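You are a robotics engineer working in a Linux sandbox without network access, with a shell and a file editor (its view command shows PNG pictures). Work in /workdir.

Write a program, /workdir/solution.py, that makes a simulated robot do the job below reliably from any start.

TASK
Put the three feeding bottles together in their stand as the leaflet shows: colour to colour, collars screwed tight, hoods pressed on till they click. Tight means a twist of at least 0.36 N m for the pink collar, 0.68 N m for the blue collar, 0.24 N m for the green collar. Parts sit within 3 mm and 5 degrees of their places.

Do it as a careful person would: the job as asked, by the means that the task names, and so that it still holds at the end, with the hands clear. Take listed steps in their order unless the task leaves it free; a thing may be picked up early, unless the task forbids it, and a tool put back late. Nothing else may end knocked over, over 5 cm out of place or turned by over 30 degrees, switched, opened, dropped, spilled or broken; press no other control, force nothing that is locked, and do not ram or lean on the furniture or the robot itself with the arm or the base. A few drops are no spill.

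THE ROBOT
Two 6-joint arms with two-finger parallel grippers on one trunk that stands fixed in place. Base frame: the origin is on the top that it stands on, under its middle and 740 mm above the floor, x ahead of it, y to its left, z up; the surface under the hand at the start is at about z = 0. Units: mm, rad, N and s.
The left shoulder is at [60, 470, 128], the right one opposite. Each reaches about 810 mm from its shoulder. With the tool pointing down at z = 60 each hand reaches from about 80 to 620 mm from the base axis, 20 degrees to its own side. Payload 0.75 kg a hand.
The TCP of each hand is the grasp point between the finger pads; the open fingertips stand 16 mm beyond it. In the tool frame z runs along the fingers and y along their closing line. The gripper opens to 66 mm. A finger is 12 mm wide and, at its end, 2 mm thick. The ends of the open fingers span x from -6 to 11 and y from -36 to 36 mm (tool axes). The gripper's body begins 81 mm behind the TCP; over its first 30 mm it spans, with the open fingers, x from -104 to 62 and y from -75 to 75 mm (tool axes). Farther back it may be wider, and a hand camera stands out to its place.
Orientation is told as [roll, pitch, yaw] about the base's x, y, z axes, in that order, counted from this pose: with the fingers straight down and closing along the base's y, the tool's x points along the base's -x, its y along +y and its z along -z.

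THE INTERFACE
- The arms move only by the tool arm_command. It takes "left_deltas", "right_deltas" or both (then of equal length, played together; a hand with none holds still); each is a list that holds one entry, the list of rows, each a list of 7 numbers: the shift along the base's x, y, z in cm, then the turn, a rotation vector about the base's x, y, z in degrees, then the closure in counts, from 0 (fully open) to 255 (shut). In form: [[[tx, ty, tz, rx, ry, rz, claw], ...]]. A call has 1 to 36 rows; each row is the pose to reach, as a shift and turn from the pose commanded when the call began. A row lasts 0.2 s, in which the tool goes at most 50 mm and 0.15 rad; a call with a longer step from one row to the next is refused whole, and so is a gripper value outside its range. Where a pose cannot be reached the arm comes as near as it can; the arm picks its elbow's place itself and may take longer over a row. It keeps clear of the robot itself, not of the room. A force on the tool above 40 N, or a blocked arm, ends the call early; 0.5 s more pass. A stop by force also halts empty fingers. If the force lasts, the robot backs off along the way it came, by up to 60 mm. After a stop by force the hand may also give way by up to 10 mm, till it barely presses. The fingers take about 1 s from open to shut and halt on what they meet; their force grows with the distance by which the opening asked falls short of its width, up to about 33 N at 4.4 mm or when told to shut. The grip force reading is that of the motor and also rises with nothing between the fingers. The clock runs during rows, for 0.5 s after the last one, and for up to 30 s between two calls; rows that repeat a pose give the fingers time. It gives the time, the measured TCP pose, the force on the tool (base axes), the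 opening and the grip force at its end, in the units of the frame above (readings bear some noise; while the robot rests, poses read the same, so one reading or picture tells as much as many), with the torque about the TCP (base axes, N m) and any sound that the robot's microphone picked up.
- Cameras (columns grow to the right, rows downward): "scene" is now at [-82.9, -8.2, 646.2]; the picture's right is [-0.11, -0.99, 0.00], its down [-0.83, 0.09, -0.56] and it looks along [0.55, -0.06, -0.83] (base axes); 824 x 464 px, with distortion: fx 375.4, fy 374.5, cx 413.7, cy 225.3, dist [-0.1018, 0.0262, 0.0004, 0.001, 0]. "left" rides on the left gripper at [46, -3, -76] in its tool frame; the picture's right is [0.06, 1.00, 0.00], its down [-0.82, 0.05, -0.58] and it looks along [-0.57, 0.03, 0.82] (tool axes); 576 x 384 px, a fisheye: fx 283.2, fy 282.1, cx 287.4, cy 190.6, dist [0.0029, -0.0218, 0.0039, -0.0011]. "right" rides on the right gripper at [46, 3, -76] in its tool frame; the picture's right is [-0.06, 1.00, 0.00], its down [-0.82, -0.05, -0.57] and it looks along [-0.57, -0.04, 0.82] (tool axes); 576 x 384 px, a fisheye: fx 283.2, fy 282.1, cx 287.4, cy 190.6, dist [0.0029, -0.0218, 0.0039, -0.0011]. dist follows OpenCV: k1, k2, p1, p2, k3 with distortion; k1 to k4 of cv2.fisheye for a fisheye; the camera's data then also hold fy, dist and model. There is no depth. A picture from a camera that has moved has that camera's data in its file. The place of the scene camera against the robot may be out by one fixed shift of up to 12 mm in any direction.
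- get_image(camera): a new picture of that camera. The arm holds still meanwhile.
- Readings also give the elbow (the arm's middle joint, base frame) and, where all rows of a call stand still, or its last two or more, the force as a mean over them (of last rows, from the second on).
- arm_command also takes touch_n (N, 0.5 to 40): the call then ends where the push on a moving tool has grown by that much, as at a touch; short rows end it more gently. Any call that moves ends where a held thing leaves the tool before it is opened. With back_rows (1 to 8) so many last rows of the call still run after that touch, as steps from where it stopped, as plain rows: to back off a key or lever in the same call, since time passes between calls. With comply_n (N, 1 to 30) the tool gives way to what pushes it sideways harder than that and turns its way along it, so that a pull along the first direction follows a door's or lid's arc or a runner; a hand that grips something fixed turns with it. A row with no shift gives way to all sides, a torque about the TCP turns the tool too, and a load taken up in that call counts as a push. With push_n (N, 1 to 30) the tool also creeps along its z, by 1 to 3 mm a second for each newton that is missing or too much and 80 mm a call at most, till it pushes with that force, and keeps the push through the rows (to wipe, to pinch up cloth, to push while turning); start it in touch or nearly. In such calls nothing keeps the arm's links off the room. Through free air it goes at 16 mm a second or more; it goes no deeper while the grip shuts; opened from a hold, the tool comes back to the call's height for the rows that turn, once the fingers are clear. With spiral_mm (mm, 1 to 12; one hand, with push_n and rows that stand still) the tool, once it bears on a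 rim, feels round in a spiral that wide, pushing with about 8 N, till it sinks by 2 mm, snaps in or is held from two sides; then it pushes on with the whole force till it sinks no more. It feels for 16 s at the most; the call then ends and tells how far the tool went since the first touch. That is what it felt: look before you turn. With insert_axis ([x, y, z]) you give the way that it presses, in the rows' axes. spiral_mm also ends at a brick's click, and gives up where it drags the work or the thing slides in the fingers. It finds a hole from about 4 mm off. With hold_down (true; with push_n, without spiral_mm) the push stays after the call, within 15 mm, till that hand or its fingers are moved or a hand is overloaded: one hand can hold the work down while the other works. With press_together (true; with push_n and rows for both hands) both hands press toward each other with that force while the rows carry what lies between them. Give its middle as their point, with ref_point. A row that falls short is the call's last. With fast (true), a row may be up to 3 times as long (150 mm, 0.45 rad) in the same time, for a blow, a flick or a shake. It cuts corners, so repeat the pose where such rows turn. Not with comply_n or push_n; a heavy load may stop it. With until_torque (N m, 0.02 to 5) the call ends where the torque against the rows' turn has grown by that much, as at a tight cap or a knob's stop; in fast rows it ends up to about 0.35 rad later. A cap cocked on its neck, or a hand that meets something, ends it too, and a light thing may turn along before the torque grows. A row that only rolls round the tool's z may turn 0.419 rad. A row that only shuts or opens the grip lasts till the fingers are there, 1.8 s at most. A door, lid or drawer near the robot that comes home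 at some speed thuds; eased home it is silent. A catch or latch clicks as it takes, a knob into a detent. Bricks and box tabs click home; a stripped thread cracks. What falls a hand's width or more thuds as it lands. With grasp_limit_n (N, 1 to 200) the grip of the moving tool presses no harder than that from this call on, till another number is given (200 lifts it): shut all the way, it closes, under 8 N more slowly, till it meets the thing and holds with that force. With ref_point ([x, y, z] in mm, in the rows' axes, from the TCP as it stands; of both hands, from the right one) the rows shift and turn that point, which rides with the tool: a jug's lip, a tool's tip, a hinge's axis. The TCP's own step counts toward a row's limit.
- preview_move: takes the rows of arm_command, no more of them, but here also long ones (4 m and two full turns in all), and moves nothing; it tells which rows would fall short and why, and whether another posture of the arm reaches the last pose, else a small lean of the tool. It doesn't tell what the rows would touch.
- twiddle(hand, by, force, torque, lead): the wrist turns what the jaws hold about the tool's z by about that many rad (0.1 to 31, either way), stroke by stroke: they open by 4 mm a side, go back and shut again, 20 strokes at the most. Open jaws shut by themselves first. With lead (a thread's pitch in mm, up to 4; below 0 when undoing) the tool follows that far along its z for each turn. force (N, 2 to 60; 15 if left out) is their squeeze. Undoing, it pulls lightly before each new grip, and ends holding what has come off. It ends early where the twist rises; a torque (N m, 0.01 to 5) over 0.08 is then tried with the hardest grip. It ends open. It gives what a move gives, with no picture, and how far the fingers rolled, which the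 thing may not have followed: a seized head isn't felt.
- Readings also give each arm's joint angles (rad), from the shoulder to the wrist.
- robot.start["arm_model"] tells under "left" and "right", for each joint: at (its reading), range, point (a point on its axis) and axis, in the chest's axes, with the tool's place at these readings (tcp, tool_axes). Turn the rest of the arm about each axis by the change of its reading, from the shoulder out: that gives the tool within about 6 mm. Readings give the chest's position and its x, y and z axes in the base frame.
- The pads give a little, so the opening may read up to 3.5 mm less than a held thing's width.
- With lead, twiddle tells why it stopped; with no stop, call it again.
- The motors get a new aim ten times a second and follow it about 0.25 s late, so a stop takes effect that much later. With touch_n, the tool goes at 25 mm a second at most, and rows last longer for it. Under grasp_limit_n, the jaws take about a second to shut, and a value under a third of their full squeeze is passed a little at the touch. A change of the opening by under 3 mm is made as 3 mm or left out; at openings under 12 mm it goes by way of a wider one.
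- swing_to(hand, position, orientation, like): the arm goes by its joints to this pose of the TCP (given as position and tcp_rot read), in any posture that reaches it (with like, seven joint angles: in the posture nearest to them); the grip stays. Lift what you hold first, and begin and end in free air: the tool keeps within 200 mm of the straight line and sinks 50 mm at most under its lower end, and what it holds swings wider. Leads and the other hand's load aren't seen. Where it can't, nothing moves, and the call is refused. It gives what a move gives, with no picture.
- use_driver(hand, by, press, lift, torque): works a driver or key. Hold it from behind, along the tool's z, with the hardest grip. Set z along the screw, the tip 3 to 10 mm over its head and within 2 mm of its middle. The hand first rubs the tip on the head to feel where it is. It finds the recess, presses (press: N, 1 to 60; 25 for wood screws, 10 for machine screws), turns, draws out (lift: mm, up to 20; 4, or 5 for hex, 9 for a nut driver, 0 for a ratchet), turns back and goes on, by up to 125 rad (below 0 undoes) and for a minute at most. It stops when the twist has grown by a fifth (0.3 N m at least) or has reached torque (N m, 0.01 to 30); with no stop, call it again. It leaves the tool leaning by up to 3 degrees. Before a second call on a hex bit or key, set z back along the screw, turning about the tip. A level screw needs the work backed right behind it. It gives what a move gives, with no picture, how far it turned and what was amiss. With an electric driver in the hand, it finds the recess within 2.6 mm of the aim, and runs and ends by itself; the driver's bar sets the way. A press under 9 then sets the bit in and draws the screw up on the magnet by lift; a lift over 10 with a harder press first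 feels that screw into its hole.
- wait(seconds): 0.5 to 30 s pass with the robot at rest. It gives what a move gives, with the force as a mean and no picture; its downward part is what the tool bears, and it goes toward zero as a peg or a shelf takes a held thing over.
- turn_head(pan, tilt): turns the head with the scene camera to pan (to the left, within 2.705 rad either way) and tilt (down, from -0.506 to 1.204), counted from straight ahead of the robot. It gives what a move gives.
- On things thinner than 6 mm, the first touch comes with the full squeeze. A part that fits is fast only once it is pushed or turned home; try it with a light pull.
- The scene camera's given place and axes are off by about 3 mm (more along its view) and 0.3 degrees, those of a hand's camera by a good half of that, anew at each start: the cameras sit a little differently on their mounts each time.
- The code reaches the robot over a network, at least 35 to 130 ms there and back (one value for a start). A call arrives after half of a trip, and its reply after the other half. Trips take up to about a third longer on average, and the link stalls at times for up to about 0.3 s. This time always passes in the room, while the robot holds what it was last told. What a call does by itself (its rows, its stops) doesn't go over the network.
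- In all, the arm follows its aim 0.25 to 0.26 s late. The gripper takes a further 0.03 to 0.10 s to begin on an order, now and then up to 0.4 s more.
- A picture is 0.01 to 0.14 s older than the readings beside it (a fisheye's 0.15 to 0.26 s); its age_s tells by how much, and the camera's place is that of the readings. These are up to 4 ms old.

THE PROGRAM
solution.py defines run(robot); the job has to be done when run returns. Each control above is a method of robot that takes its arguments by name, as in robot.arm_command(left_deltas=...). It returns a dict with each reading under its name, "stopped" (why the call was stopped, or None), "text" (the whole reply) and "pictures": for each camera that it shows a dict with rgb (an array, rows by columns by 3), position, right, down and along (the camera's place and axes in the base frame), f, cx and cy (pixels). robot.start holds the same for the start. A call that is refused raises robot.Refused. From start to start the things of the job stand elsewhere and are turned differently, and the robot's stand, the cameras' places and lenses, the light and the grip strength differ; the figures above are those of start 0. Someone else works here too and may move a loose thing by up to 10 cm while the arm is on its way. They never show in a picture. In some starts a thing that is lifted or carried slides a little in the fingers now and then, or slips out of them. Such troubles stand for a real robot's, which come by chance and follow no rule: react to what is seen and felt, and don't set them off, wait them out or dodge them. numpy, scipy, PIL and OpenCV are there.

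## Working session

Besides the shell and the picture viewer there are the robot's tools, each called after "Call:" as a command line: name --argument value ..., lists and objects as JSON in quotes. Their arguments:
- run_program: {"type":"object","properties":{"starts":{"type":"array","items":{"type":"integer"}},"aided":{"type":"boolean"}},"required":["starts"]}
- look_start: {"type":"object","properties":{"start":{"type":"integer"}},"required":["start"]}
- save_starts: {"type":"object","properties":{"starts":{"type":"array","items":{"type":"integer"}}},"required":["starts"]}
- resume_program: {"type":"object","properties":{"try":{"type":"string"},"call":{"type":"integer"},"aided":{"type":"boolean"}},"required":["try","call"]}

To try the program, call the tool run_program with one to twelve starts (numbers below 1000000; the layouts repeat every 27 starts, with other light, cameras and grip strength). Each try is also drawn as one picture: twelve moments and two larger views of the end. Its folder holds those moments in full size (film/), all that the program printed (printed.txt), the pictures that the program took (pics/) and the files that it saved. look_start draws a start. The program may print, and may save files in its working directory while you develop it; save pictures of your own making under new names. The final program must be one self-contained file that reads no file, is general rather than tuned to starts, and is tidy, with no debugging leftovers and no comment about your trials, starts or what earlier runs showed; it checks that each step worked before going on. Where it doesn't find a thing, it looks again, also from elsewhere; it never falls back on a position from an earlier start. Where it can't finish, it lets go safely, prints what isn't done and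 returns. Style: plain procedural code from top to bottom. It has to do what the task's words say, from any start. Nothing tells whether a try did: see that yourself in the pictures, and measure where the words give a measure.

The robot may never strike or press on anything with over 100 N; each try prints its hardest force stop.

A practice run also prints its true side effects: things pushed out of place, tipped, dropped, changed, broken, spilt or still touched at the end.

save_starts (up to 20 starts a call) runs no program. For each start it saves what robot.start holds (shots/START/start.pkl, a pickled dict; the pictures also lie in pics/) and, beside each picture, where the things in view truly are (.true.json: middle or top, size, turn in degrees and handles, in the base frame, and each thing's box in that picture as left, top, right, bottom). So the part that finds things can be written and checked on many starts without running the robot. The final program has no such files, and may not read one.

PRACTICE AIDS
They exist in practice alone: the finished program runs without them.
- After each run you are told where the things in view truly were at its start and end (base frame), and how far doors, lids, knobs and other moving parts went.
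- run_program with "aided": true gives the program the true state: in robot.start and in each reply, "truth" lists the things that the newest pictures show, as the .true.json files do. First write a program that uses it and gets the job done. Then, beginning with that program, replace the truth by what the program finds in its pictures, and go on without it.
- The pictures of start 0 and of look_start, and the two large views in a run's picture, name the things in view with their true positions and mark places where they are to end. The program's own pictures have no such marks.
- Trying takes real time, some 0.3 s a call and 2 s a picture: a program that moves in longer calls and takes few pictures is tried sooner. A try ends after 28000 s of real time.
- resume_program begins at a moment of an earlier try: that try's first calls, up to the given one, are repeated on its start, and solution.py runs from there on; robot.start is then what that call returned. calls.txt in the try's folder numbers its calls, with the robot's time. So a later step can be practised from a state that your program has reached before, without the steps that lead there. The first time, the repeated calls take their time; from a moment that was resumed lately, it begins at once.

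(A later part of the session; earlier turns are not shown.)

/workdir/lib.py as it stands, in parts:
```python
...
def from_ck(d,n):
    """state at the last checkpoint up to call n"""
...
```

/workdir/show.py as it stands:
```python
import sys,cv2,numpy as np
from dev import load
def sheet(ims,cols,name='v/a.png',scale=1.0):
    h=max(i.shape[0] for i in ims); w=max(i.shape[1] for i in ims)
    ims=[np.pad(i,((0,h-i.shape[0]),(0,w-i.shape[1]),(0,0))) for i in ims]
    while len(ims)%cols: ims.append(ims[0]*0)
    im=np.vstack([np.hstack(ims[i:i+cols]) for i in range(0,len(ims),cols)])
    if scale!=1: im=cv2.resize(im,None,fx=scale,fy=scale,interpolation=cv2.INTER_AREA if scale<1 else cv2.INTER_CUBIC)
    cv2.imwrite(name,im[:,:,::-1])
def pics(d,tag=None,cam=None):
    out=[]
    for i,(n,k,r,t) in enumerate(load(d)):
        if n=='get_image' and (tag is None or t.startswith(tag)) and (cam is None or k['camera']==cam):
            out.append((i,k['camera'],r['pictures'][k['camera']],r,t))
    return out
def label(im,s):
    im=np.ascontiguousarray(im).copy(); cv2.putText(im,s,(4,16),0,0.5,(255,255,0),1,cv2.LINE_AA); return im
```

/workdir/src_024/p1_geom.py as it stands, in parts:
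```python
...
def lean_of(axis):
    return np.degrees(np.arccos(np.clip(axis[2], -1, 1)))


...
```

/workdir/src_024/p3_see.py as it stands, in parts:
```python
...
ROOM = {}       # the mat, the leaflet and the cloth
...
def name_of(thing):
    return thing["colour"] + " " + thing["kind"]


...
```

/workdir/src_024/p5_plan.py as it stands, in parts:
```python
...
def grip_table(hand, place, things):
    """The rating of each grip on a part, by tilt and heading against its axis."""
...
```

View /workdir/runs/024_start67/film.png

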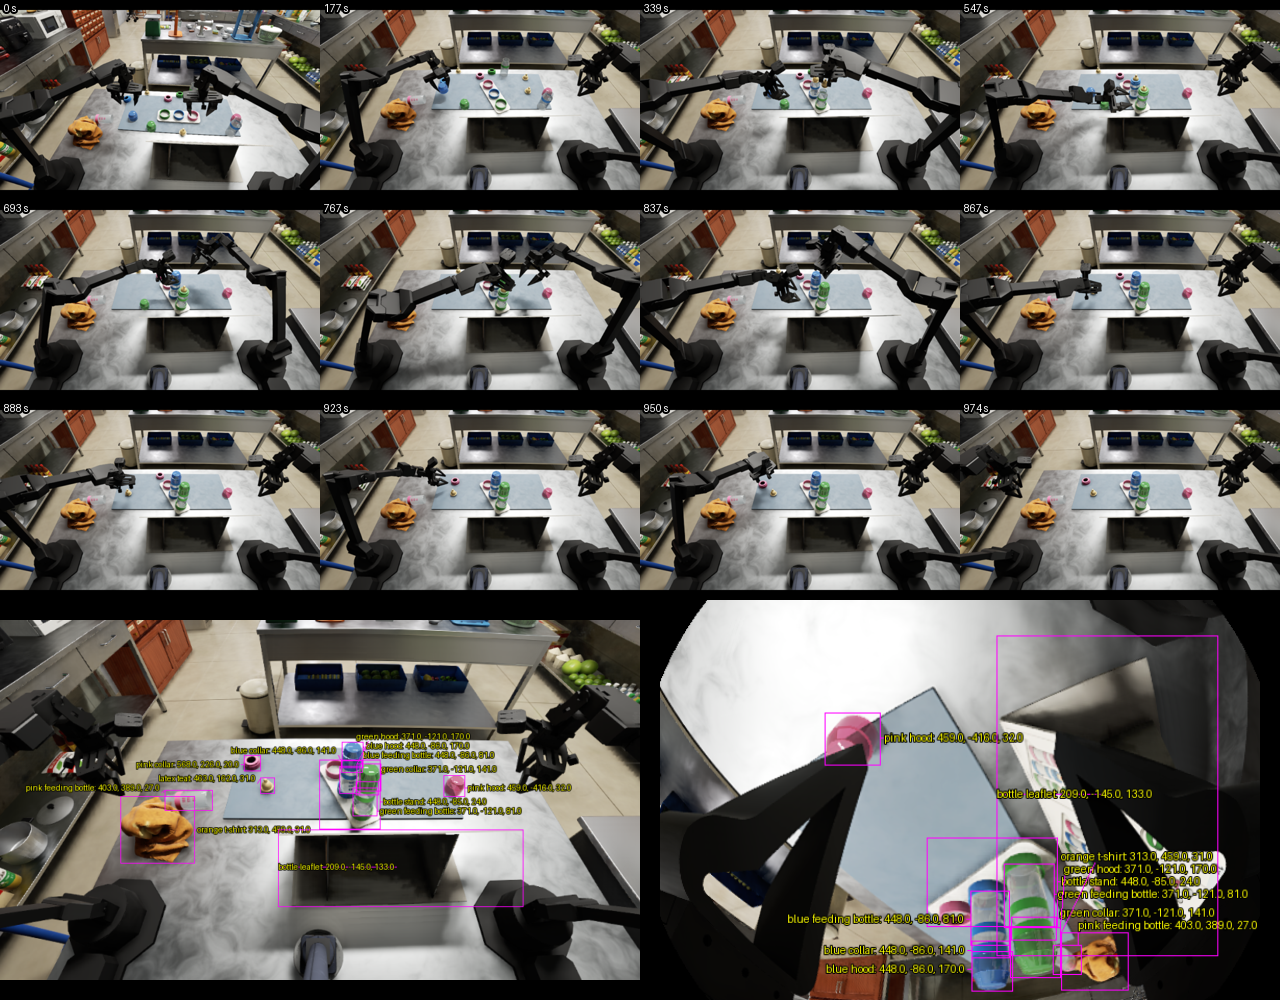

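```bash
cd /workdir; ls runs/024_start67 | head -20 | tr '\n' ' '; ls runs/024_start67/pics | head -30 | tr '\n' ' '; cat lib.py; cat why.py; cat layouts.txt | head -30 | cut -c1-250
```

```text
calls.txt ck0032.pkl ck0112.pkl ck0190.pkl ck0217.pkl ck0242.pkl ck0266.pkl ck0288.pkl ck0316.pkl ck0344.pkl ck0407.pkl ck0464.pkl ck0524.pkl ck0541.pkl ck0603.pkl ck0621.pkl ck0626.pkl ck0703.pkl ck0741.pkl film 000_left.json 000_left.png 000_right.json 000_right.png 000_scene.json 000_scene.png 006_scene.json 006_scene.png 007_left.json 007_left.png 008_right.json 008_right.png 010_scene.json 010_scene.png 011_left.json 011_left.png 012_right.json 012_right.png 014_left.json 014_left.png 015_right.json 015_right.png 018_left.json 018_left.png 019_right.json 019_right.png 021_left.json 021_left.png 022_right.json 022_right.png import glob,sys,time,json,pickle,os
sys.path.insert(0,'/workdir')
def fresh(upto='9'):
    G={}
    for f in sorted(glob.glob('/workdir/src/p[0-9]*.py')):
        if os.path.basename(f)[1]<=upto: exec(compile(open(f).read(),f,'exec'),G)
    class M: pass
    m=M(); m.__dict__=G; return m
import numpy as np,cv2
from dev import load
from show import sheet,label
def start_truth(s):
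    seen={}
    for c in ['scene','left','right']:
        for t in json.load(open(f'/workdir/shots/{s%27}/pics/000_{c}.true.json'))['things']: seen.setdefault((t['name'],tuple(t.get('centre',[0]))),t)
    return list(seen.values())
class One:
    def __init__(s,r): s.r=r
    def get_image(s,camera): return s.r
def log_views(m,L,lo=0,hi=10**9):
    V=[]; st=L[0][2]; m.READING.update(st)
    if not m.MOUNT:
      for h in m.HANDS:
        p,R=m.read_pose(h); cp,cR=m.told_pose(st['pictures'][h]); m.MOUNT[h]=((cp-p)@R,R.T@cR)
    for i,(n,k,r,t) in enumerate(L):
        if 'left_position' in r: m.READING.update(r)
        if n=='get_image' and lo<=i<=hi: v=m.take_view(One(r),k['camera']); v['i']=i; v['truth']=r.get('truth'); v['tag']=t; V.append(v)
    return V
def draw(m,v,things=None,scale=1):
    im=cv2.resize(v['rgb'],None,fx=scale,fy=scale,interpolation=cv2.INTER_CUBIC)
    for th in (things if things is not None else m.THINGS):
        l=m.seen_outline(v,th)
        for x,c in zip(l['pixels'],l['coloured']): cv2.circle(im,tuple(np.round(((x+.5)*scale-.5)*16).astype(int)),8,(255,255,0) if c else (255,0,0),-1,cv2.LINE_AA,4)
    return im
def truth_points(T):
    out=[]
    for t in T:
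        if 'size' not in t: continue
        n=t['name']; c=np.array(t['centre'],float)
        if n=='bottle stand':
            d=np.array([np.cos(np.radians(t['yaw'])),np.sin(np.radians(t['yaw'])),0])
            out+=[(col+' ring',c+85*k*d+[0,0,5],0) for k,col in((-1,'pink'),(0,'blue'),(1,'green'))]
        elif n.split()[-1] in('teat','collar','hood','bottle'): out.append((n.replace('feeding ',''),c,t['tilt']))
    return out
def compare(m,T,things=None):
    rows=[]
    for n,c,tilt in truth_points(T):
        cand=[t for t in (things or m.THINGS) if m.name_of(t)==n]
        if not cand: rows.append((n,None,None)); continue
        t=min(cand,key=lambda t:np.linalg.norm(m.middle_of(t)-c)); rows.append((n,m.middle_of(t)-c,m.lean_of(t['axis'])-tilt))
    return rows
def restore(s,upto='9',hi=41):
    m=fresh(upto); E,T,R,G,M=pickle.load(open(f'/tmp/cal{s}.pkl','rb')); m.correct_cameras(E,[]); m.THINGS[:]=T; m.ROOM.update(R); m.GAINS.update(G); m.MOUNT.update(M); return m
def crop(m,v,th,size=200,reach=2):
    c=m.project(v,m.middle_of(th)); r=v['focal'][0]*(22+m.HEIGHT[th['kind']]*0.5)/np.linalg.norm(m.middle_of(th)-v['place'])*1.25; k=size/2/r
    A=np.array([[k,0,size/2-k*c[0]],[0,k,size/2-k*c[1]]]); im=cv2.warpAffine(v['rgb'],A,(size,size),flags=cv2.INTER_CUBIC)
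    l=m.seen_outline(v,th)
    if len(l['pixels']):
        off,cl=m.find_edges(v,th,l,reach); ok=(cl>0)&(np.abs(off)<0.7+0.7*l['scale'])
        for x,o,q in zip(l['pixels'],ok,cl): cv2.circle(im,tuple(np.round((A@[*x,1])*16).astype(int)),14,(255,255,0) if o else (255,0,0) if q>0 else (0,255,255),-1,cv2.LINE_AA,4)
    return label(im,'%s%d %.2f'%(v['camera'][0],v['i'],m.support([th],[v])[0]))
def aligned(R,T):
    P=np.array([c for (n,c,_),r in zip(truth_points(T),R) if r[1] is not None]); E=np.array([r[1] for r in R if r[1] is not None]); ok=np.linalg.norm(E-np.median(E,0),axis=1)<10
    w=np.sum(((P-P[ok].mean(0))[:,0]*(E-E[ok].mean(0))[:,1]-(P-P[ok].mean(0))[:,1]*(E-E[ok].mean(0))[:,0])[ok])/np.sum((P-P[ok].mean(0))[ok,:2]**2)
    f=lambda c:E[ok].mean(0)*[1,1,0]+np.cross([0,0,w],c-P[ok].mean(0))
    return f,np.degrees(w)
def true_things(m,T):
    out=[]
    for t in T:
        if 'size' not in t: continue
        n=t['name'].replace('feeding ',''); c=np.array(t['centre'],float)
        if n=='bottle stand':
            d=np.array([np.cos(np.radians(t['yaw'])),np.sin(np.radians(t['yaw'])),0])
            out+=[dict(kind='ring',colour=col,foot=np.append((c+85*k*d)[:2],c[2]-6),axis=np.array([0,0,1.]),ring=None) for k,col in((-1,'pink'),(0,'blue'),(1,'green'))]
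        elif n.split()[-1] in('teat','collar','hood','bottle'):
            col,kind=n.split(); a=np.radians(t['tilt'])
            if t['tilt']>60: y=np.radians(t['yaw']); h=np.array([np.cos(y),np.sin(y),0])
            else:
                mt=[u for u in T if u['name']=='bottle mat'][0]; A=m.about(2,np.radians(mt['yaw']-90)); l=(c-mt['centre'])@A; k=int(np.argmax(np.abs(l[:2])-[150,350])); h=A[:,k]*np.sign(l[k])
            ax=h*np.sin(a)+[0,0,np.cos(a)]
            out.append(dict(kind=kind,colour=col,foot=c-ax*m.HEIGHT[kind]/2,axis=ax,ring=None))
    return out
def true_room(m,T):
    g=lambda n:[t for t in T if n in t['name']]; R={}
    mt=g('bottle mat')[0]; R['mat']=(np.array(mt['centre'][:2]+[0.]),m.about(2,np.radians(mt['yaw']-90)),np.array([150.,350,8]))
    lf=g('leaflet')[0]; c=np.array(lf['centre'][:2]+[0.]); A=m.about(2,np.radians(lf['yaw']-90))
    R['leaflet']=(c+A@[18.5,0,133],A@m.about(1,np.radians(-30)),np.array([4,212,155])); R['easel']=(c+A@[-40,0,110],A,np.array([56,212,110]))
    R['cloth']=[[*s['centre'][:2],h/2,0,0,1,r,h/2] for s in g('shirt') for r,h in ((105,30),(85,75),(62,112))]
    return R
def from_ck(d,n):
    """state at the last checkpoint up to call n"""
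    m=fresh(); f=max(f for f in glob.glob(d+'/ck*.pkl') if int(f[-8:-4])<=n)
    for k,v in pickle.load(open(f,'rb')).items():
        if k=='ERRORS': m.correct_cameras(v,[])
        elif isinstance(v,list): getattr(m,k)[:]=v
        elif isinstance(v,(dict,set)): getattr(m,k).update(v)
        else: setattr(m,k,v)
    print('ck',f[-8:-4]); return m
np.set_printoptions(precision=1,suppress=True,linewidth=200)
from lib import *
np.set_printoptions(precision=1,suppress=True,linewidth=200)
def why(m,h,t,things=None,n=4,tilts=None):
    ti,he=m.combinations(np.arange(-22,151,2.5) if tilts is None else tilts,np.arange(0,360,2.5)); axes=m.frame_of(t['axis'])@m.tool_axes(he,ti); tcp=m.grip_tcp(t,axes)
    st=np.array([tcp,tcp-70*axes[...,2],tcp+m.LIFT[t['kind']]*m.UP]); q=m.inverse(m.ARM[h],st,axes); room=m.joint_room(q); ok=room.min(0)>-0.2
    if not ok.any(): print('  ',h,'out of reach'); return
    q=q[:,ok]; room=room[:,ok]; C,r=m.arm_balls(h,q,m.OPENING[t['kind']])
    lf=np.minimum(m.box_distances(C,m.ROOM['leaflet']),m.box_distances(C,m.ROOM['easel']))-r; fl=np.minimum(C[...,2],m.box_distances(C,m.ROOM['mat']))-r
    th=m.cylinder_distances(C,m.obstacles(m.without(things or m.THINGS,[t])))-r
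    sc=np.min([room.min(0)*60+3,lf.min((0,2))-4,fl.min((0,2))*2+2,th.min((0,2))],0)
    for i in np.argsort(-sc)[:n]: print('  ',h,'tilt',ti[ok][i],'head',he[ok][i],'room',(room[:,i]*100).round(0),'elbow',q[0,i,2].round(2),'leaf %.0f ball %d'%(lf[:,i].min(),lf[:,i].min(0).argmin()),'floor %.1f ball %d'%(fl[:,i].min(),fl[:,i].min(0).argmin()),'things %.0f'%th[:,i].min())
if __name__=='__main__':
  for s,pos in [(8,(673,-30)),(15,(655,-45)),(23,(670,-19)),(0,(665,-15)),(17,(655,53))]:
    m=fresh('5'); T=start_truth(s); m.THINGS[:]=true_things(m,T); m.ROOM.update(true_room(m,T))
    t=min(m.THINGS,key=lambda t:np.linalg.norm(m.middle_of(t)[:2]-pos)); print('---',s,m.name_of(t),m.middle_of(t),round(m.lean_of(t['axis'])),'leaflet',m.ROOM['leaflet'][0])
    for h in m.HANDS: why(m,h,t,n=3)
  for s in range(27):
    T=start_truth(s); g=lambda n:[t for t in T if n in t['name']][0]; print(s,g('leaflet')['centre'][:2],g('leaflet')['yaw'],end=' | ')
--- start 0
  blue collar              [629, 285, 20] yaw 0.0 tilt 0 [56.0, 56.0, 23.0]
  blue feeding bottle      [378, -466, 27] yaw 174.0 tilt 90 [54.0, 54.0, 125.0]
  blue hood                [492, 346, 29] yaw 138.0 tilt 12 [54.0, 54.0, 48.0]
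  bottle leaflet           [198, -30, 133] yaw 93.0 tilt 0 [420.0, 193.0, 265.0]
  bottle mat               [502, -20, 4] yaw 90.0 tilt 0 [700.0, 300.0, 8.0]
  bottle stand             [467, -20, 24] yaw 90.0 tilt 0 [260.0, 90.0, 32.0]
  green collar             [359, -78, 20] yaw 104.0 tilt 0 [56.0, 56.0, 23.0]
  green feeding bottle     [442, -228, 71] yaw -77.0 tilt 0 [54.0, 54.0, 125.0]
  green hood               [373, 184, 32] yaw 49.0 tilt 0 [54.0, 54.0, 48.0]
  latex teat               [522, -268, 31] yaw 8.0 tilt 0 [41.0, 41.0, 46.0]
  latex teat               [665, -15, 27] yaw 117.0 tilt 27 [41.0, 41.0, 46.0]
  latex teat               [666, -169, 27] yaw -10.0 tilt 23 [41.0, 41.0, 46.0]
  orange t-shirt           [313, 508, 32] yaw None tilt None None
  pink collar              [461, 182, 20] yaw -168.0 tilt 0 [56.0, 56.0, 23.0]
  pink feeding bottle      [398, 300, 71] yaw 147.0 tilt 0 [54.0, 54.0, 125.0]
  pink hood                [613, -355, 32] yaw 48.0 tilt 0 [54.0, 54.0, 48.0]
--- start 1
  blue collar              [590, 234, 20] yaw -14.0 tilt 0 [56.0, 56.0, 23.0]
  blue feeding bottle      [407, -334, 71] yaw 141.0 tilt 0 [54.0, 54.0, 125.0]
  blue hood                [499, 294, 32] yaw 37.0 tilt 0 [54.0, 54.0, 48.0]
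  bottle leaflet           [195, -86, 133] yaw 95.0 tilt 0 [420.0, 193.0, 265.0]
  bottle mat               [510, -25, 4] yaw 91.0 tilt 0 [700.0, 300.0, 8.0]
  bottle stand             [475, -26, 24] yaw 91.0 tilt 0 [260.0, 90.0, 32.0]
  green collar             [659, -62, 20] yaw -101.0 tilt 0 [56.0, 56.0, 23.0]
  green feeding bottle     [457, -214, 71] yaw -133.0 tilt 0 [54.0, 54.0, 125.0]
  green hood               [434, 154, 32] yaw -75.0 tilt 0 [54.0, 54.0, 48.0]
  latex teat               [388, -49, 31] yaw -163.0 tilt 0 [41.0, 41.0, 46.0]
  latex teat               [614, -263, 31] yaw 91.0 tilt 0 [41.0, 41.0, 46.0]
  latex teat               [621, -200, 31] yaw -45.0 tilt 0 [41.0, 41.0, 46.0]
```

```bash
cd /workdir; cat src/p4*.py
```

```text
# ---------------------------------------------------------------- finding things

TABLE = np.array([[230, -660], [720, 660]])     # where things are looked for
GRID = np.stack(np.meshgrid(np.arange(-30, 720, 3.0), np.arange(-660, 660, 3.0), indexing="ij"), -1)


def top_view(view, height):
    """The picture laid out on GRID at a height."""
    return sample(view["rgb"], project(view, np.dstack([GRID, np.full(GRID.shape[:2], height)])))


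def find_rectangle(image, typical, half, seen_to):
    """Centre and axes of a bright rectangle in a top view, from its typical pixels and its sides up to some x."""
    slopes = np.dstack(np.gradient(cv2.GaussianBlur(image, (0, 0), 1)))
    slopes /= np.linalg.norm(slopes, axis=2, keepdims=True) + 0.015
    filling = cv2.blur(typical.astype(np.float32), tuple(int(h / 1.5) for h in half[::-1]), borderType=cv2.BORDER_CONSTANT)
    size = int(np.hypot(*half) / 3) + 4
    spots = np.stack(np.meshgrid(*[3.0 * np.arange(-size, size + 1)] * 2, indexing="ij"), -1)
    found = []
    for yaw in np.radians(np.arange(-18, 18.1, 1.2)):
        axes = about(2, yaw)[:2, :2].astype(np.float32)
        local, merit = spots @ axes, filling ** 2
        for k, way in product((0, 1), (-1, 1)):
            side = np.clip(1 - np.abs(way * local[..., k] - half[k]) / 4.5, 0, 1)
            side *= (np.abs(local[..., 1 - k]) < half[1 - k]) & (local[..., 0] < seen_to)
            if side.any():
                step = cv2.filter2D(slopes @ (-way * axes[:, k]), -1, side / side.sum())
                merit = merit * (0.04 + np.maximum(step, 0)) ** (half[1 - k] / half.max())
        found.append((merit.max(), yaw, np.unravel_index(merit.argmax(), merit.shape)))
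    _, yaw, spot = max(found)
    return np.append(GRID[spot], 0), about(2, yaw)


def on_mat(point):
    """How far inside the mat's edge a point lies."""
    centre, axes, half = ROOM["mat"]
    return np.min(half[:2] - np.abs((point - centre) @ axes)[..., :2], -1)


def floor_at(point):
    return MAT_TOP if on_mat(point) > 0 else 0.0


def find_room(view):
    """Finds the mat, the leaflet on its dark base and the cloth in the scene picture."""
    rgb = top_view(view, MAT_TOP) + 15
    blueness = np.log(rgb[..., 2] / rgb[..., 0])
    half = np.array([150.0, 350.0, MAT_TOP])
    matlike = 7 * blueness - np.log(rgb.mean(2))
    ROOM["mat"] = (*find_rectangle(matlike, blueness > np.percentile(blueness, 70), half[:2], 200), half)
    grey = top_view(view, 2).mean(2) + 15
    dark = (grey < 0.55 * np.median(grey)) & (np.abs(GRID[..., 1]) < 350)
    centre, axes = find_rectangle(-np.log(grey), dark, np.array([96.0, 210.0]), 70)
    ROOM["leaflet"] = (centre + axes @ [18.5, 0, 133], axes @ about(1, np.radians(-30)), np.array([4, 212, 155]))
    ROOM["easel"] = (centre + axes @ [-40, 0, 110], axes, np.array([56, 212, 110]))
    orange = colour_share(view, top_view(view, 45), "orange") > 0.5
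    count, labels, stats, _ = cv2.connectedComponentsWithStats(cv2.morphologyEx(
        orange.astype(np.uint8), cv2.MORPH_OPEN, np.ones((5, 5), np.uint8)))
    spots = [GRID[labels == i].mean(0) for i in range(1, count) if stats[i, 4] > 1000]
    ROOM["cloth"] = [[*spot, h / 2, 0, 0, 1, r, h / 2] for spot in spots for r, h in ((105, 30), (85, 75), (62, 112))]


def balance_white(views):
    """Sets each camera's gains so that the mat has the same colour in all of them."""
    centre, axes, half = ROOM["mat"]
    points = centre + (np.stack(combinations(np.linspace(-1, 1, 12), np.linspace(-1, 1, 24), [1.2]), 1) * half * 0.8) @ axes.T
    for camera in {view["camera"] for view in views}:
        values = []
        for view in (v for v in views if v["camera"] == camera):
            pixels = project(view, points)
            values.append(sample(view["rgb"], pixels)[np.all(np.abs(pixels - view["centre"]) < view["centre"], 1)])
        values = np.concatenate(values)
        values = values[(values.min(1) > 60) & (values.max(1) < 245)]
        if len(values) > 30:
            GAINS[camera] = (np.array([0.9, 1, 1.1]) / np.median(values / values[:, 1:2], 0)).astype(np.float32)


def missing():
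    """Kind and colour of all that isn't known at present."""
    wanted = [(kind, colour) for kind in ("ring", "bottle", "collar", "hood") for colour in COLOURS]
    wanted += [("teat", "latex")] * 3
    for thing in THINGS:
        wanted.remove((thing["kind"], thing["colour"]))
    return wanted


def blank_sheet(mask, view, centre, axes, half):
    """Clears the pixels that show a flat sheet, which spans the y and z of its axes."""
    steps = np.linspace(-1, 1, 9)
    pixels = project(view, centre + (np.column_stack(combinations([0], steps, steps)) * half) @ axes.T).reshape(9, 9, 2)
    for i, j in product(range(8), range(8)):
        cell = pixels[i:i + 2, j:j + 2].reshape(4, 2)
        if np.ptp(cell, axis=0).max() < 250:
            cv2.fillConvexPoly(mask, cv2.convexHull(cell.astype(np.int32)), 0)


def loose_blobs(view, colour):
    """Size (mm2) and centre pixel of each patch of a colour over the table that no known thing explains."""
    mask = ((colour_share(view, view["rgb"], colour) > 0.65) & (view["clear_to"] == FAR)).astype(np.uint8)
    blank_sheet(mask, view, *ROOM["leaflet"])
    if colour == "latex":
        blank_sheet(mask, view, np.array([TABLE[1, 0] + 130, 0, 0]), about(1, np.pi / 2), np.array([0, 900, 150]))
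    for thing in THINGS:
        if thing["colour"] == colour and (middle_of(thing) - view["place"]) @ view["axes"][:, 2] > 0:
            hull = cv2.convexHull(np.round(project(view, hull_points(thing))).astype(np.int32))
            cv2.fillConvexPoly(mask, hull, 0)
            cv2.polylines(mask, [hull], True, 0, 6)
    _, _, stats, pixels = cv2.connectedComponentsWithStats(mask)
    blobs = []
    for area, pixel in zip(stats[1:, 4], pixels[1:]):
        point = point_at(view, pixel, 45) if area > 25 else None
        if point is not None and np.all((point[:2] > TABLE[0] - 40) & (point[:2] < TABLE[1] + 70)):
            size = area * (np.linalg.norm(point - view["place"]) / view["focal"][0]) ** 2
            if 200 < size < 12000:
                blobs.append((size, pixel))
    return blobs


def postures(kind, fallen):
    """The axes with which a thing may stand or lie."""
    rise = {"bottle": 0.0, "teat": -0.2, "collar": 0.0, "hood": 0.0}.get(kind)
    if kind == "ring" or not (fallen or kind == "bottle"):
        return [UP]
    return [UP] + [-UP] * fallen + [unit(np.array([np.cos(a), np.sin(a), rise])) for a in np.arange(12) * np.pi / 6]


def views_of(thing, views, count=6):
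    """The pictures that show a thing best."""
    merit = [seen_outline(v, thing)["share"] / np.linalg.norm(middle_of(thing) - v["place"]) for v in views]
    return [views[i] for i in np.argsort(merit)[::-1][:count] if merit[i] > 0]


def free_body(thing):
    return [thing], [8, 8, 3, 1, 1, 1] if thing["kind"] == "ring" else [8, 8, 4, 10, 10, 10], LEVEL


def clashes(thing):
    """Whether a supposed thing would be where a known one is, or off the table, or is just a fold of the cloth."""
    middle = middle_of(thing)
    rest = thing["foot"][2] + lowest_point(thing["kind"], thing["axis"]) - (10 if thing["kind"] == "ring" else 0)
    on_cloth = thing["kind"] == "teat" and any(np.linalg.norm(middle[:2] - row[:2]) < row[6] + 15 for row in ROOM["cloth"])
    return (np.any(middle[:2] < TABLE[0]) or np.any(middle[:2] > TABLE[1]) or not -9 < rest < 24 or on_cloth
            or any(np.linalg.norm(middle - middle_of(t)) < 28 for t in THINGS if t is not thing))


def likelihood(thing):
    """A mild preference among rival poses: for small parts that stand, and against any that sink into the mat."""
    sunk = floor_at(middle_of(thing)) - thing["foot"][2] - lowest_point(thing["kind"], thing["axis"])
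    toppled = thing["kind"] != "bottle" and lean_of(thing["axis"]) > 30
    return 0.88 ** (int(toppled) + int(sunk > 6))


def explain_blob(view, pixel, colour, views, fallen):
    """The missing thing, in the pose, that fits a patch of colour best; with its support."""
    guesses = []
    for kind in sorted({kind for kind, c in missing() if c == colour}):
        for axis in postures(kind, fallen):
            foot_height = (PLATE_TOP if kind == "ring" else 6) - lowest_point(kind, axis)
            point = point_at(view, pixel, foot_height + axis[2] * colour_height(kind))
            if point is not None:
                guess = {"kind": kind, "colour": colour, "axis": axis, "foot": point - axis * colour_height(kind),
                         "ring": None, "unsure": fallen and kind != "ring"}
                guesses.append((slide_to_colours(view, [guess], 24), guess))
    best, top_rank = (0.0, None), 0.0
    for merit, guess in sorted(guesses, key=lambda g: -g[0])[:8 if fallen else 5]:
        near = views_of(guess, views, 5) if merit > 0.15 else []
        if not near:
            continue
        adjust([free_body(guess)], near, (7, 4, 3, 2))
        rivals = [guess]
        if guess["kind"] == "bottle" and lean_of(guess["axis"]) > 45:
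            rivals.append(dict(guess, foot=guess["foot"] + guess["axis"] * sum(BAND), axis=-guess["axis"]))
        for rival in rivals:
            score, seen = support([rival], near)
            score *= min(1, 0.55 + seen)
            if score * likelihood(rival) > top_rank and not clashes(rival):
                best, top_rank = (score, rival), score * likelihood(rival)
    return best


def search(views, fallen=False):
    """Adds to THINGS whatever of the missing things these pictures show."""
    for colour in COLOURS + ("latex",):
        tried = []
        for enough in (0.72, 0.6, 0.5):
            for view in views:
                fresh = True
                while fresh and any(c == colour for _, c in missing()):
                    fresh = False
                    for _, pixel in sorted(loose_blobs(view, colour), key=lambda b: -b[0]):
                        known = [t for t in tried if t[0] is view and np.linalg.norm(t[1] - pixel) < 3]
                        score, thing = known[0][2] if known else explain_blob(view, pixel, colour, views, fallen)
                        tried.append((view, pixel, (score, thing)))
                        if score > enough and (thing["kind"], colour) in missing() and not clashes(thing):
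                            THINGS.append(thing)
                            fresh = True
                            break


def rest_body(thing):
    """A thing as a body for fitting; one that stands flat is put straight and kept so."""
    flat = lean_of(thing["axis"]) < 4 and abs(on_mat(thing["foot"])) > 6
    if thing["kind"] == "ring" or (flat and abs(thing["foot"][2] - floor_at(thing["foot"])) < 6):
        height = PLATE_TOP if thing["kind"] == "ring" else floor_at(thing["foot"])
        thing["foot"] = np.append(middle_of(thing)[:2], height)
        thing["axis"] = UP
        return [thing], [8, 8, 0.4, 0.4, 0.4, 0.4], LEVEL
    return [thing], [8, 8, 3, 6, 6, 6], LEVEL


def aim_cameras(views):
    """A first estimate of the arms' errors, from where the hands' pictures show the things' colours."""
    for reach in (45, 14):
        rows, misses = [], []
        for view, thing in product(views, THINGS):
            point = thing["foot"] + thing["axis"] * colour_height(thing["kind"])
            if view["fisheye"] and np.linalg.norm(point - view["place"]) < 520 and seen_outline(view, thing)["share"] > 0.6:
                shift, merit = best_shift(view, [thing], reach)
                if merit > 0.3:
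                    push = (project(view, point + 0.1 * np.eye(3)) - project(view, point)).T / 0.1
                    rows.append(np.hstack([push, np.cross(point, push)]) @ camera_slopes(view))
                    misses.append(shift)
        if rows:
            correct_cameras(robust_step(np.vstack(rows), np.concatenate(misses), 1 / 60, reach / 5, ERROR_SPREAD, ERRORS), views)


def calibrate(views):
    """Finds all things, and with them the errors of the arms and cameras; views[0] is the scene's."""
    GAINS.update({camera: np.ones(3, np.float32) for camera in ERRORS_OF})
    find_room(views[0])
    balance_white(views)
    search(views[:1])
    aim_cameras(views)
    adjust([free_body(t) for t in THINGS], views, (7, 5, 3), calibrate=True)
    THINGS[:] = [t for t in THINGS if support([t], views_of(t, views))[0] > 0.6]
    search(views)
    adjust([free_body(t) for t in THINGS], views, (3, 2), calibrate=True)
    find_room(views[0])
    adjust([rest_body(t) for t in THINGS], views, (3, 2, 2), calibrate=True)
```

```bash
cd /workdir; cat > t51.py <<'EOF'
from lib import *
import re
for d in sorted(glob.glob('runs/024_start*')):
    m=from_ck(d,33)
    print(d, np.array(m.ROOM['cloth'])[:,[0,1,2,6,7]].round(0).tolist())
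    for t in m.THINGS:
        if t['kind']=='bottle' and m.lean_of(t['axis'])>60:
            print('  ',m.name_of(t),t['foot'],t['axis']*100,[ (h,np.count_nonzero(m.grip_table(h,t,m.THINGS)), m.grip_table(h,t,m.THINGS).max().round(1)) for h in m.HANDS])
EOF
python3 t51.py | grep -v ^ck; python3 - <<'EOF'
import cv2,numpy as np,glob
fs=sorted(glob.glob('/workdir/runs/024_start67/pics/0[0-3]*_left.png'))[:9]
ims=[cv2.imread(f) for f in fs]
for i,f in zip(ims,fs): cv2.putText(i,f[-12:],(5,20),0,0.6,(0,255,255),2)
cv2.imwrite('/workdir/v/a.png',np.vstack([np.hstack(ims[k:k+3]) for k in (0,3,6)]))
EOF
```

```text
runs/024_start54 [[307.0, 498.0, 15.0, 105.0, 15.0], [307.0, 498.0, 38.0, 85.0, 38.0], [307.0, 498.0, 56.0, 62.0, 56.0]]
   blue bottle [ 386.7 -402.4   27.6] [ -7.9 -99.7  -0.4] [('left', np.int64(0), np.float64(0.0)), ('right', np.int64(145), np.float64(30.0))]
runs/024_start58 [[297.0, 391.0, 15.0, 105.0, 15.0], [297.0, 391.0, 38.0, 85.0, 38.0], [297.0, 391.0, 56.0, 62.0, 56.0]]
runs/024_start59 [[313.0, 397.0, 15.0, 105.0, 15.0], [313.0, 397.0, 38.0, 85.0, 38.0], [313.0, 397.0, 56.0, 62.0, 56.0]]
runs/024_start62 [[313.0, 450.0, 15.0, 105.0, 15.0], [313.0, 450.0, 38.0, 85.0, 38.0], [313.0, 450.0, 56.0, 62.0, 56.0]]
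   pink bottle [512.1 319.1  27.3] [14.9 98.9 -0.4] [('left', np.int64(121), np.float64(30.0)), ('right', np.int64(0), np.float64(0.0))]
runs/024_start65 [[312.0, 492.0, 15.0, 105.0, 15.0], [312.0, 492.0, 38.0, 85.0, 38.0], [312.0, 492.0, 56.0, 62.0, 56.0]]
runs/024_start66 [[302.0, 485.0, 15.0, 105.0, 15.0], [302.0, 485.0, 38.0, 85.0, 38.0], [302.0, 485.0, 56.0, 62.0, 56.0]]
runs/024_start67 [[303.0, 444.0, 15.0, 105.0, 15.0], [303.0, 444.0, 38.0, 85.0, 38.0], [303.0, 444.0, 56.0, 62.0, 56.0]]
   pink bottle [411.1 328.8  27.8] [-8.2 99.7  0.3] [('left', np.int64(0), np.float64(0.0)), ('right', np.int64(0), np.float64(0.0))]
runs/024_start68 [[327.0, 497.0, 15.0, 105.0, 15.0], [327.0, 497.0, 38.0, 85.0, 38.0], [327.0, 497.0, 56.0, 62.0, 56.0]]
runs/024_start69 [[309.0, 393.0, 15.0, 105.0, 15.0], [309.0, 393.0, 38.0, 85.0, 38.0], [309.0, 393.0, 56.0, 62.0, 56.0]]
runs/024_start77 [[298.0, 440.0, 15.0, 105.0, 15.0], [298.0, 440.0, 38.0, 85.0, 38.0], [298.0, 440.0, 56.0, 62.0, 56.0]]
runs/024_start79 [[320.0, 495.0, 15.0, 105.0, 15.0], [320.0, 495.0, 38.0, 85.0, 38.0], [320.0, 495.0, 56.0, 62.0, 56.0]]
   pink bottle [433.1 355.1  27.8] [ -0.5 100.   -0.2] [('left', np.int64(16), np.float64(15.8)), ('right', np.int64(0), np.float64(0.0))]
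   blue bottle [ 325.2 -350.9   26.6] [-99.8   5.6   1.3] [('left', np.int64(0), np.float64(0.0)), ('right', np.int64(31), np.float64(30.0))]
runs/024_start80 [[315.0, 493.0, 15.0, 105.0, 15.0], [315.0, 493.0, 38.0, 85.0, 38.0], [315.0, 493.0, 56.0, 62.0, 56.0]]
```

View /workdir/v/a.png

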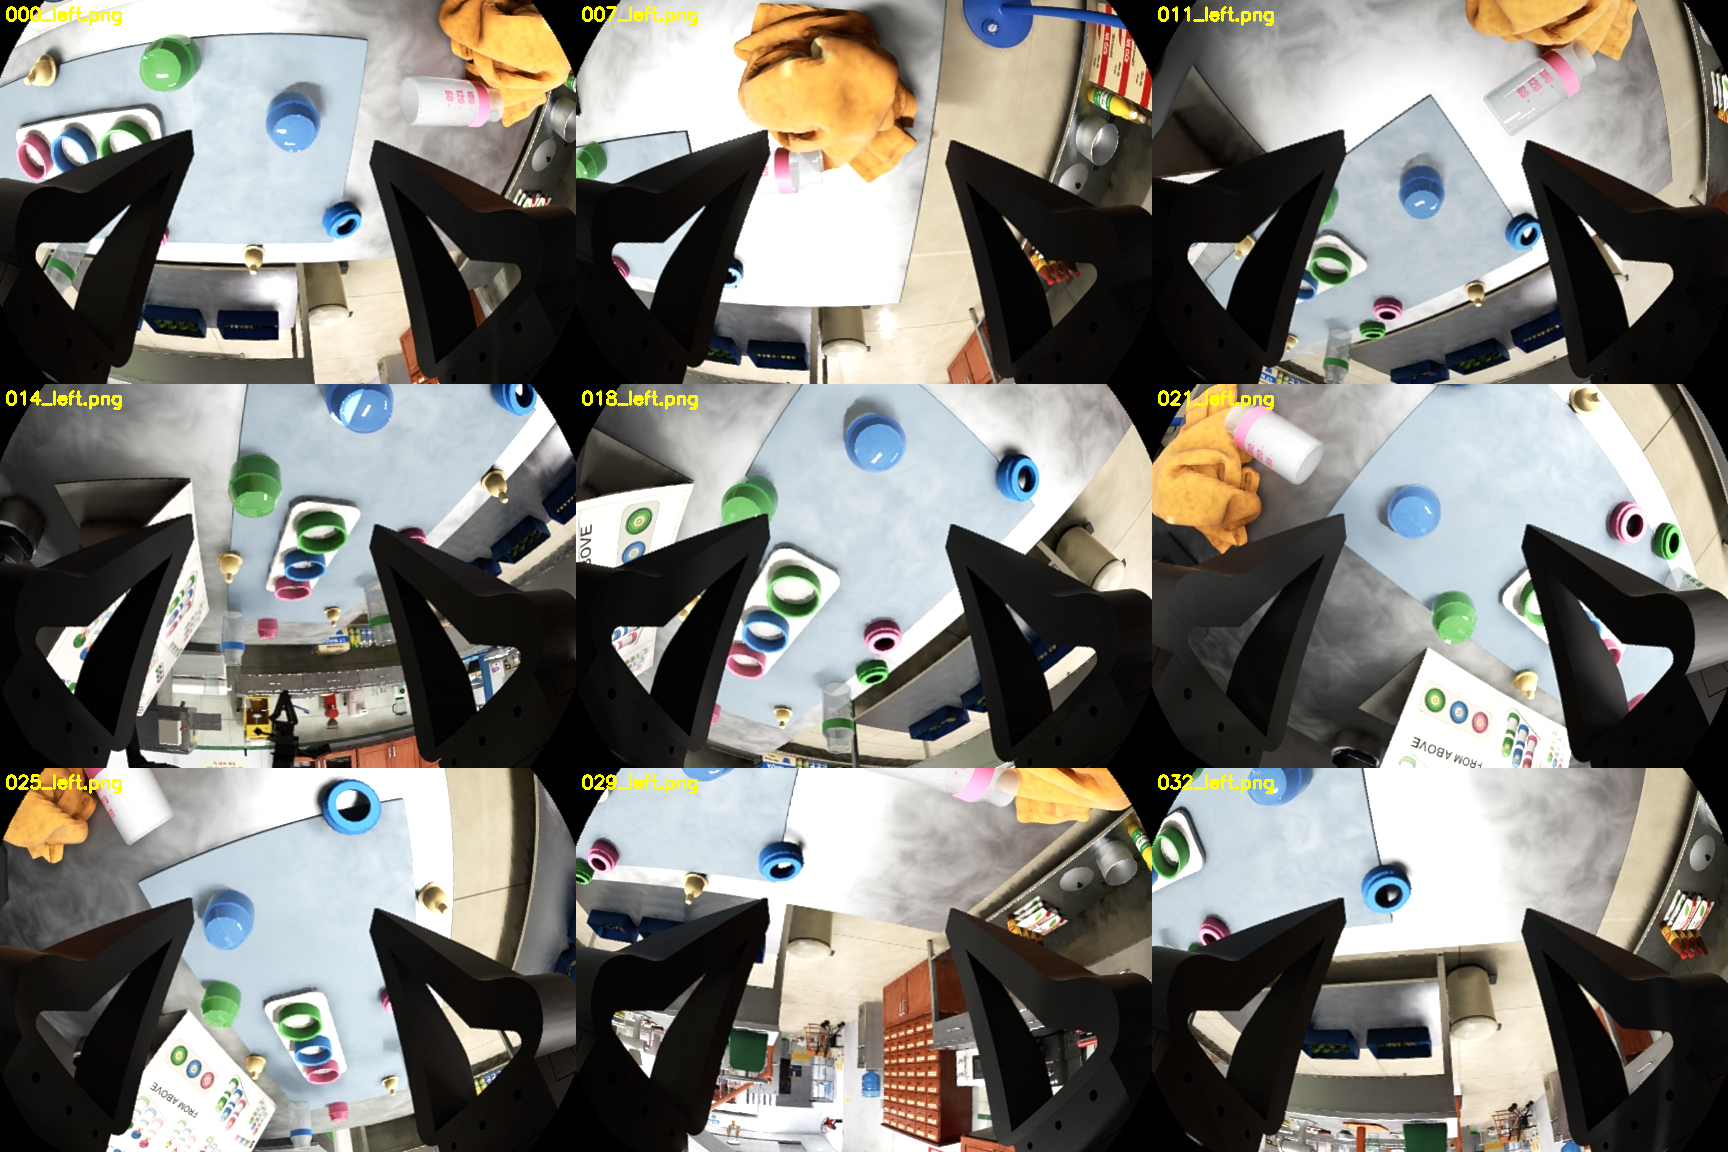

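```bash
cd /workdir; cat src/p3*.py | sed -n 1,200p
```

```text
# ---------------------------------------------------------------- shapes

COLOURS = ("pink", "blue", "green")
MAT_TOP, PLATE_TOP = 8.0, 18.0

# Cross-sections: radius and height above the foot, anticlockwise.
PROFILES = {kind: np.array(points, float) for kind, points in {
    "ring": [(28, 0), (32, 0), (32.1, 22), (28, 22)],
    "bottle": [(0, 0), (26.5, 0), (26.8, 8), (25.6, 42), (27, 77), (27, 94), (20.3, 107), (20.3, 125), (0, 125)],
    "teat": [(0, 0), (14, 0), (17, 4), (17, 6), (20, 6), (20.2, 9), (14.6, 9), (14.6, 21.3), (12.2, 27),
             (7.9, 31), (5.2, 33.3), (5.6, 40), (4.7, 44), (2.4, 46), (0, 46)],
    "collar": [(22, 0), (27.3, 0), (27.5, 16), (24, 16), (23.7, 22.7), (15.7, 23), (15.7, 17), (22, 17)],
    "hood": [(0, 0), (26.8, 0), (27, 27.5), (20.2, 46), (12.5, 48.5), (0, 48.5)]}.items()}
HEIGHT = {kind: p[:, 1].max() for kind, p in PROFILES.items()}
RADIUS = {kind: p[:, 0].max() for kind, p in PROFILES.items()}
BAND = (77.0, 94.0)     # the only coloured stretch of a bottle

THINGS = []     # each: kind, colour, foot, axis, and the ring that it is seated over, if any
ROOM = {}       # the mat, the leaflet and the cloth


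def middle_of(thing):
    return thing["foot"] + thing["axis"] * HEIGHT[thing["kind"]] / 2


def name_of(thing):
    return thing["colour"] + " " + thing["kind"]


def lowest_point(kind, axis):
    """Height of the lowest point of a thing above its foot."""
    radius, height = PROFILES[kind].T
    return np.min(height * axis[2] - radius * np.hypot(axis[0], axis[1]))


def hull_points(thing):
    angles = np.arange(12) * np.pi / 6
    local = np.concatenate([np.column_stack([r * np.cos(angles), r * np.sin(angles), np.full(12, z)])
                            for r, z in PROFILES[thing["kind"]] if r > 0])
    return local @ frame_of(thing["axis"]).T + thing["foot"]


@lru_cache(None)
def section_image(kind):
    image = np.zeros((600, 160), np.uint8)
    cv2.fillPoly(image, [np.round((PROFILES[kind] + [0, 2]) * 4).astype(np.int32)], 1)
    return cv2.erode(image, np.ones((3, 3), np.uint8)).astype(bool)


def inside(kind, points):
    radius = np.minimum(np.hypot(points[..., 0], points[..., 1]) * 4 + 0.5, 159).astype(int)
    return section_image(kind)[np.clip((points[..., 2] + 2) * 4 + 0.5, 0, 599).astype(int), radius]


@lru_cache(None)
def outline(kind, elevation_step, distance_step):
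    """The outline seen from an eye in the thing's xz plane: points, outward normals, which are coloured."""
    distance, elevation = np.exp(distance_step / 12), np.radians(3 * elevation_step)
    eye = distance * np.array([np.cos(elevation), 0, np.sin(elevation)]) + UP * HEIGHT[kind] / 2
    step = np.clip(distance / 130, 1.5, 4)
    corners = PROFILES[kind]
    sides = np.roll(corners, -1, 0) - corners
    normals = unit(sides[:, ::-1] * [1, -1])
    pieces = []
    for i, (r, z) in enumerate(corners):
        angle = np.linspace(0, 2 * np.pi, int(2 * np.pi * r / step), endpoint=False)
        ring = np.column_stack([np.cos(angle), np.sin(angle), 0 * angle])
        before, after = (n[0] * (ring @ eye - r) + n[1] * (eye[2] - z) > 0 for n in normals[[i - 1, i]])
        band_edge = kind == "bottle" and z in BAND
        if band_edge:
            ring, out = ring[ring @ eye - r > 0.2 * distance], np.array([0, z - np.mean(BAND)])
        else:
            ring, out = ring[(before != after) & (sides[i - 1] @ normals[i] > 0)], normals[i - 1] + normals[i]
        pieces.append((ring * r + z * UP, np.cross(UP, ring), ring * out[0] + out[1] * UP, band_edge))
        graze = (r * normals[i, 0] - normals[i, 1] * (eye[2] - z)) / (normals[i, 0] * eye[0] + 1e-9)
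        if normals[i, 0] > 0.05 and abs(graze) < 1:
            count = max(1, int(np.linalg.norm(sides[i]) / step))
            for way in (1, -1):
                u = np.array([graze, way * np.sqrt(1 - graze ** 2), 0])
                run = np.tile(u * sides[i, 0] + sides[i, 1] * UP, (count, 1))
                points = u * r + z * UP + (np.arange(count)[:, None] + 0.5) / count * run
                pieces.append((points, run, 0 * run + u * normals[i, 0] + normals[i, 1] * UP, z == BAND[0]))
    points, runs, outs = (np.concatenate([p[k] for p in pieces]) for k in range(3))
    coloured = np.concatenate([np.full(len(p[0]), p[3] or kind != "bottle") for p in pieces])
    across = unit(np.cross(eye - points, runs))
    across *= np.sign(np.sum(across * outs, 1))[:, None]
    depths = np.concatenate([np.arange(1, 70, 1.5), -np.arange(1, 70, 1.5)])[:, None]
    hidden = inside(kind, (points + 0.3 * unit(outs))[:, None] + unit(eye - points)[:, None] * depths).any(1)
    keep = ~hidden | (coloured & (kind == "bottle"))
    return points[keep], across[keep], coloured[keep]


# ---------------------------------------------------------------- cameras

FAR = 5000.0
MOUNT = {}      # per hand: its camera's place and axes in the tool frame, as told
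GAINS = {}      # per camera: the white balance
ERRORS = np.zeros(42)
ERRORS_OF = {"left": slice(0, 18), "right": slice(18, 36), "scene": slice(36, 42)}
ARM_SPREAD = np.concatenate([np.radians([1, 1, 1, 3, 2, 4]), [3, 3, 2], [0.009] * 3, [1.5] * 3, [0.003] * 3])
ERROR_SPREAD = np.concatenate([ARM_SPREAD, ARM_SPREAD, [6] * 3, [0.006] * 3])


def told_pose(picture):
    u, _, v = np.linalg.svd(np.array([picture["right"], picture["down"], picture["along"]], float).T)
    return np.array(picture["position"], float), u @ v


def hand_camera(hand, arm, joints):
    tcp, axes = forward(arm, joints)[:2]
    return tcp + axes @ (MOUNT[hand][0] + arm["camera_shift"]), axes @ arm["camera_turn"] @ MOUNT[hand][1]


def camera_pose(view, errors):
    """Where a picture was truly taken from, given the errors of arms and cameras."""
    camera = view["camera"]
    error = errors[ERRORS_OF[camera]]
    if camera == "scene":
        return view["told"][0] + error[:3], turn(error[3:]) @ view["told"][1]
    return hand_camera(camera, arm_model(camera, error), view["joints"])


def project(view, points):
    x, y, z = np.moveaxis((points - view["place"]) @ view["axes"], -1, 0)
    k = view["dist"]
    if view["fisheye"]:
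        r = np.hypot(x, y) + 1e-9
        angle = np.arctan2(r, z)
        a = np.minimum(angle, 1.5) ** 2
        gain = angle * (1 + a * (k[0] + a * (k[1] + a * (k[2] + a * k[3])))) / r
        flat = [x * gain, y * gain]
    else:
        x, y = x / np.maximum(z, 1), y / np.maximum(z, 1)
        a = np.minimum(x * x + y * y, 4)
        gain = 1 + a * (k[0] + a * (k[1] + a * k[4]))
        flat = [x * gain + 2 * k[2] * x * y + k[3] * (a + 2 * x * x),
                y * gain + k[2] * (a + 2 * y * y) + 2 * k[3] * x * y]
    return np.stack(flat, -1) * view["focal"] + view["centre"]


def point_at(view, pixel, height):
    """Where the ray through a pixel comes down to a height; None if it doesn't."""
    aim = pixel
    for _ in range(8):
        flat = (aim - view["centre"]) / view["focal"]
        r = np.linalg.norm(flat) + 1e-9
        ray = view["axes"] @ np.append(flat, r / np.tan(r) if view["fisheye"] else 1)
        aim = aim + pixel - project(view, view["place"] + 100 * ray)
    if ray[2] > -0.15 or view["place"][2] < height:
        return None
    return view["place"] + ray * (height - view["place"][2]) / ray[2]


def sample(image, pixels):
    flat = pixels.reshape(-1, pixels.shape[-2], 2).astype(np.float32)
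    values = cv2.remap(image, flat[..., 0], flat[..., 1], cv2.INTER_LINEAR, borderMode=cv2.BORDER_REPLICATE)
    return values.reshape(pixels.shape[:-1] + image.shape[2:]).astype(np.float32)


def colour_share(view, rgb, colour):
    """How surely these values are of a colour, from 0 to 1."""
    r, g, b = np.moveaxis(rgb * GAINS[view["camera"]], -1, 0)
    top = np.maximum(np.maximum(r, g), b) + 25
    tests = {"pink": lambda: [(r - g, 0.08, 0.22), (b - g, -0.04, 0.03)],
             "green": lambda: [(g - np.maximum(r, b), 0.04, 0.2)],
             "blue": lambda: [(b - r, 0.22, 0.42), (b - g, 0.02, 0.08)],
             "latex": lambda: [(g - b, -0.02, 0.14), (r - g, -0.06, -0.01), (r - g, 0.3, 0.2)],
             "orange": lambda: [(r - g, 0.06, 0.12), (g - b, 0.12, 0.2)]}[colour]()
    lit = np.clip((top - 40) / 25, 0, 1)
    return lit * np.prod([np.clip((v / top - none) / (full - none), 0, 1) for v, none, full in tests], 0)


def clear_depths(view):
    """For each pixel: how far the camera sees there before an arm is in the way."""
    discs = []
    for hand in HANDS:
        centres, radii = arm_balls(hand, joints_now(hand), opening_now(hand))
        if hand == view["camera"]:
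            centres, radii = centres[:ON_FINGERS], radii[:ON_FINGERS]
        distances = np.linalg.norm(centres - view["place"], axis=1)
        sizes = 1.25 * view["focal"][0] * (radii + 2) / distances + 8
        discs += zip(distances - radii - 12, sizes, *np.clip(project(view, centres), -5000, 5000).T)
    depths = np.full(view["rgb"].shape[:2], FAR, np.float32)
    for depth, size, column, row in sorted(discs, reverse=True):
        cv2.circle(depths, (int(column), int(row)), int(size), float(depth), -1)
    if view["fisheye"]:
        rows, columns = np.indices(depths.shape)
        depths[np.hypot(columns - view["centre"][0], rows - view["centre"][1]) > 230] = 0
    depths[view["rgb"].max(2) >= 48] = FAR
    depths[[0, -1]], depths[:, [0, -1]] = 0, 0
    return cv2.erode(depths, np.ones((7, 7), np.uint8))


def take_view(robot, camera):
    """A new picture, with the place from which it was taken."""
    picture = robot.get_image(camera=camera)["pictures"][camera]
    view = {"camera": camera, "rgb": cv2.GaussianBlur(np.ascontiguousarray(picture["rgb"]), (0, 0), 0.7),
            "told": told_pose(picture), "fisheye": picture["model"] == "fisheye", "dist": picture["dist"],
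```

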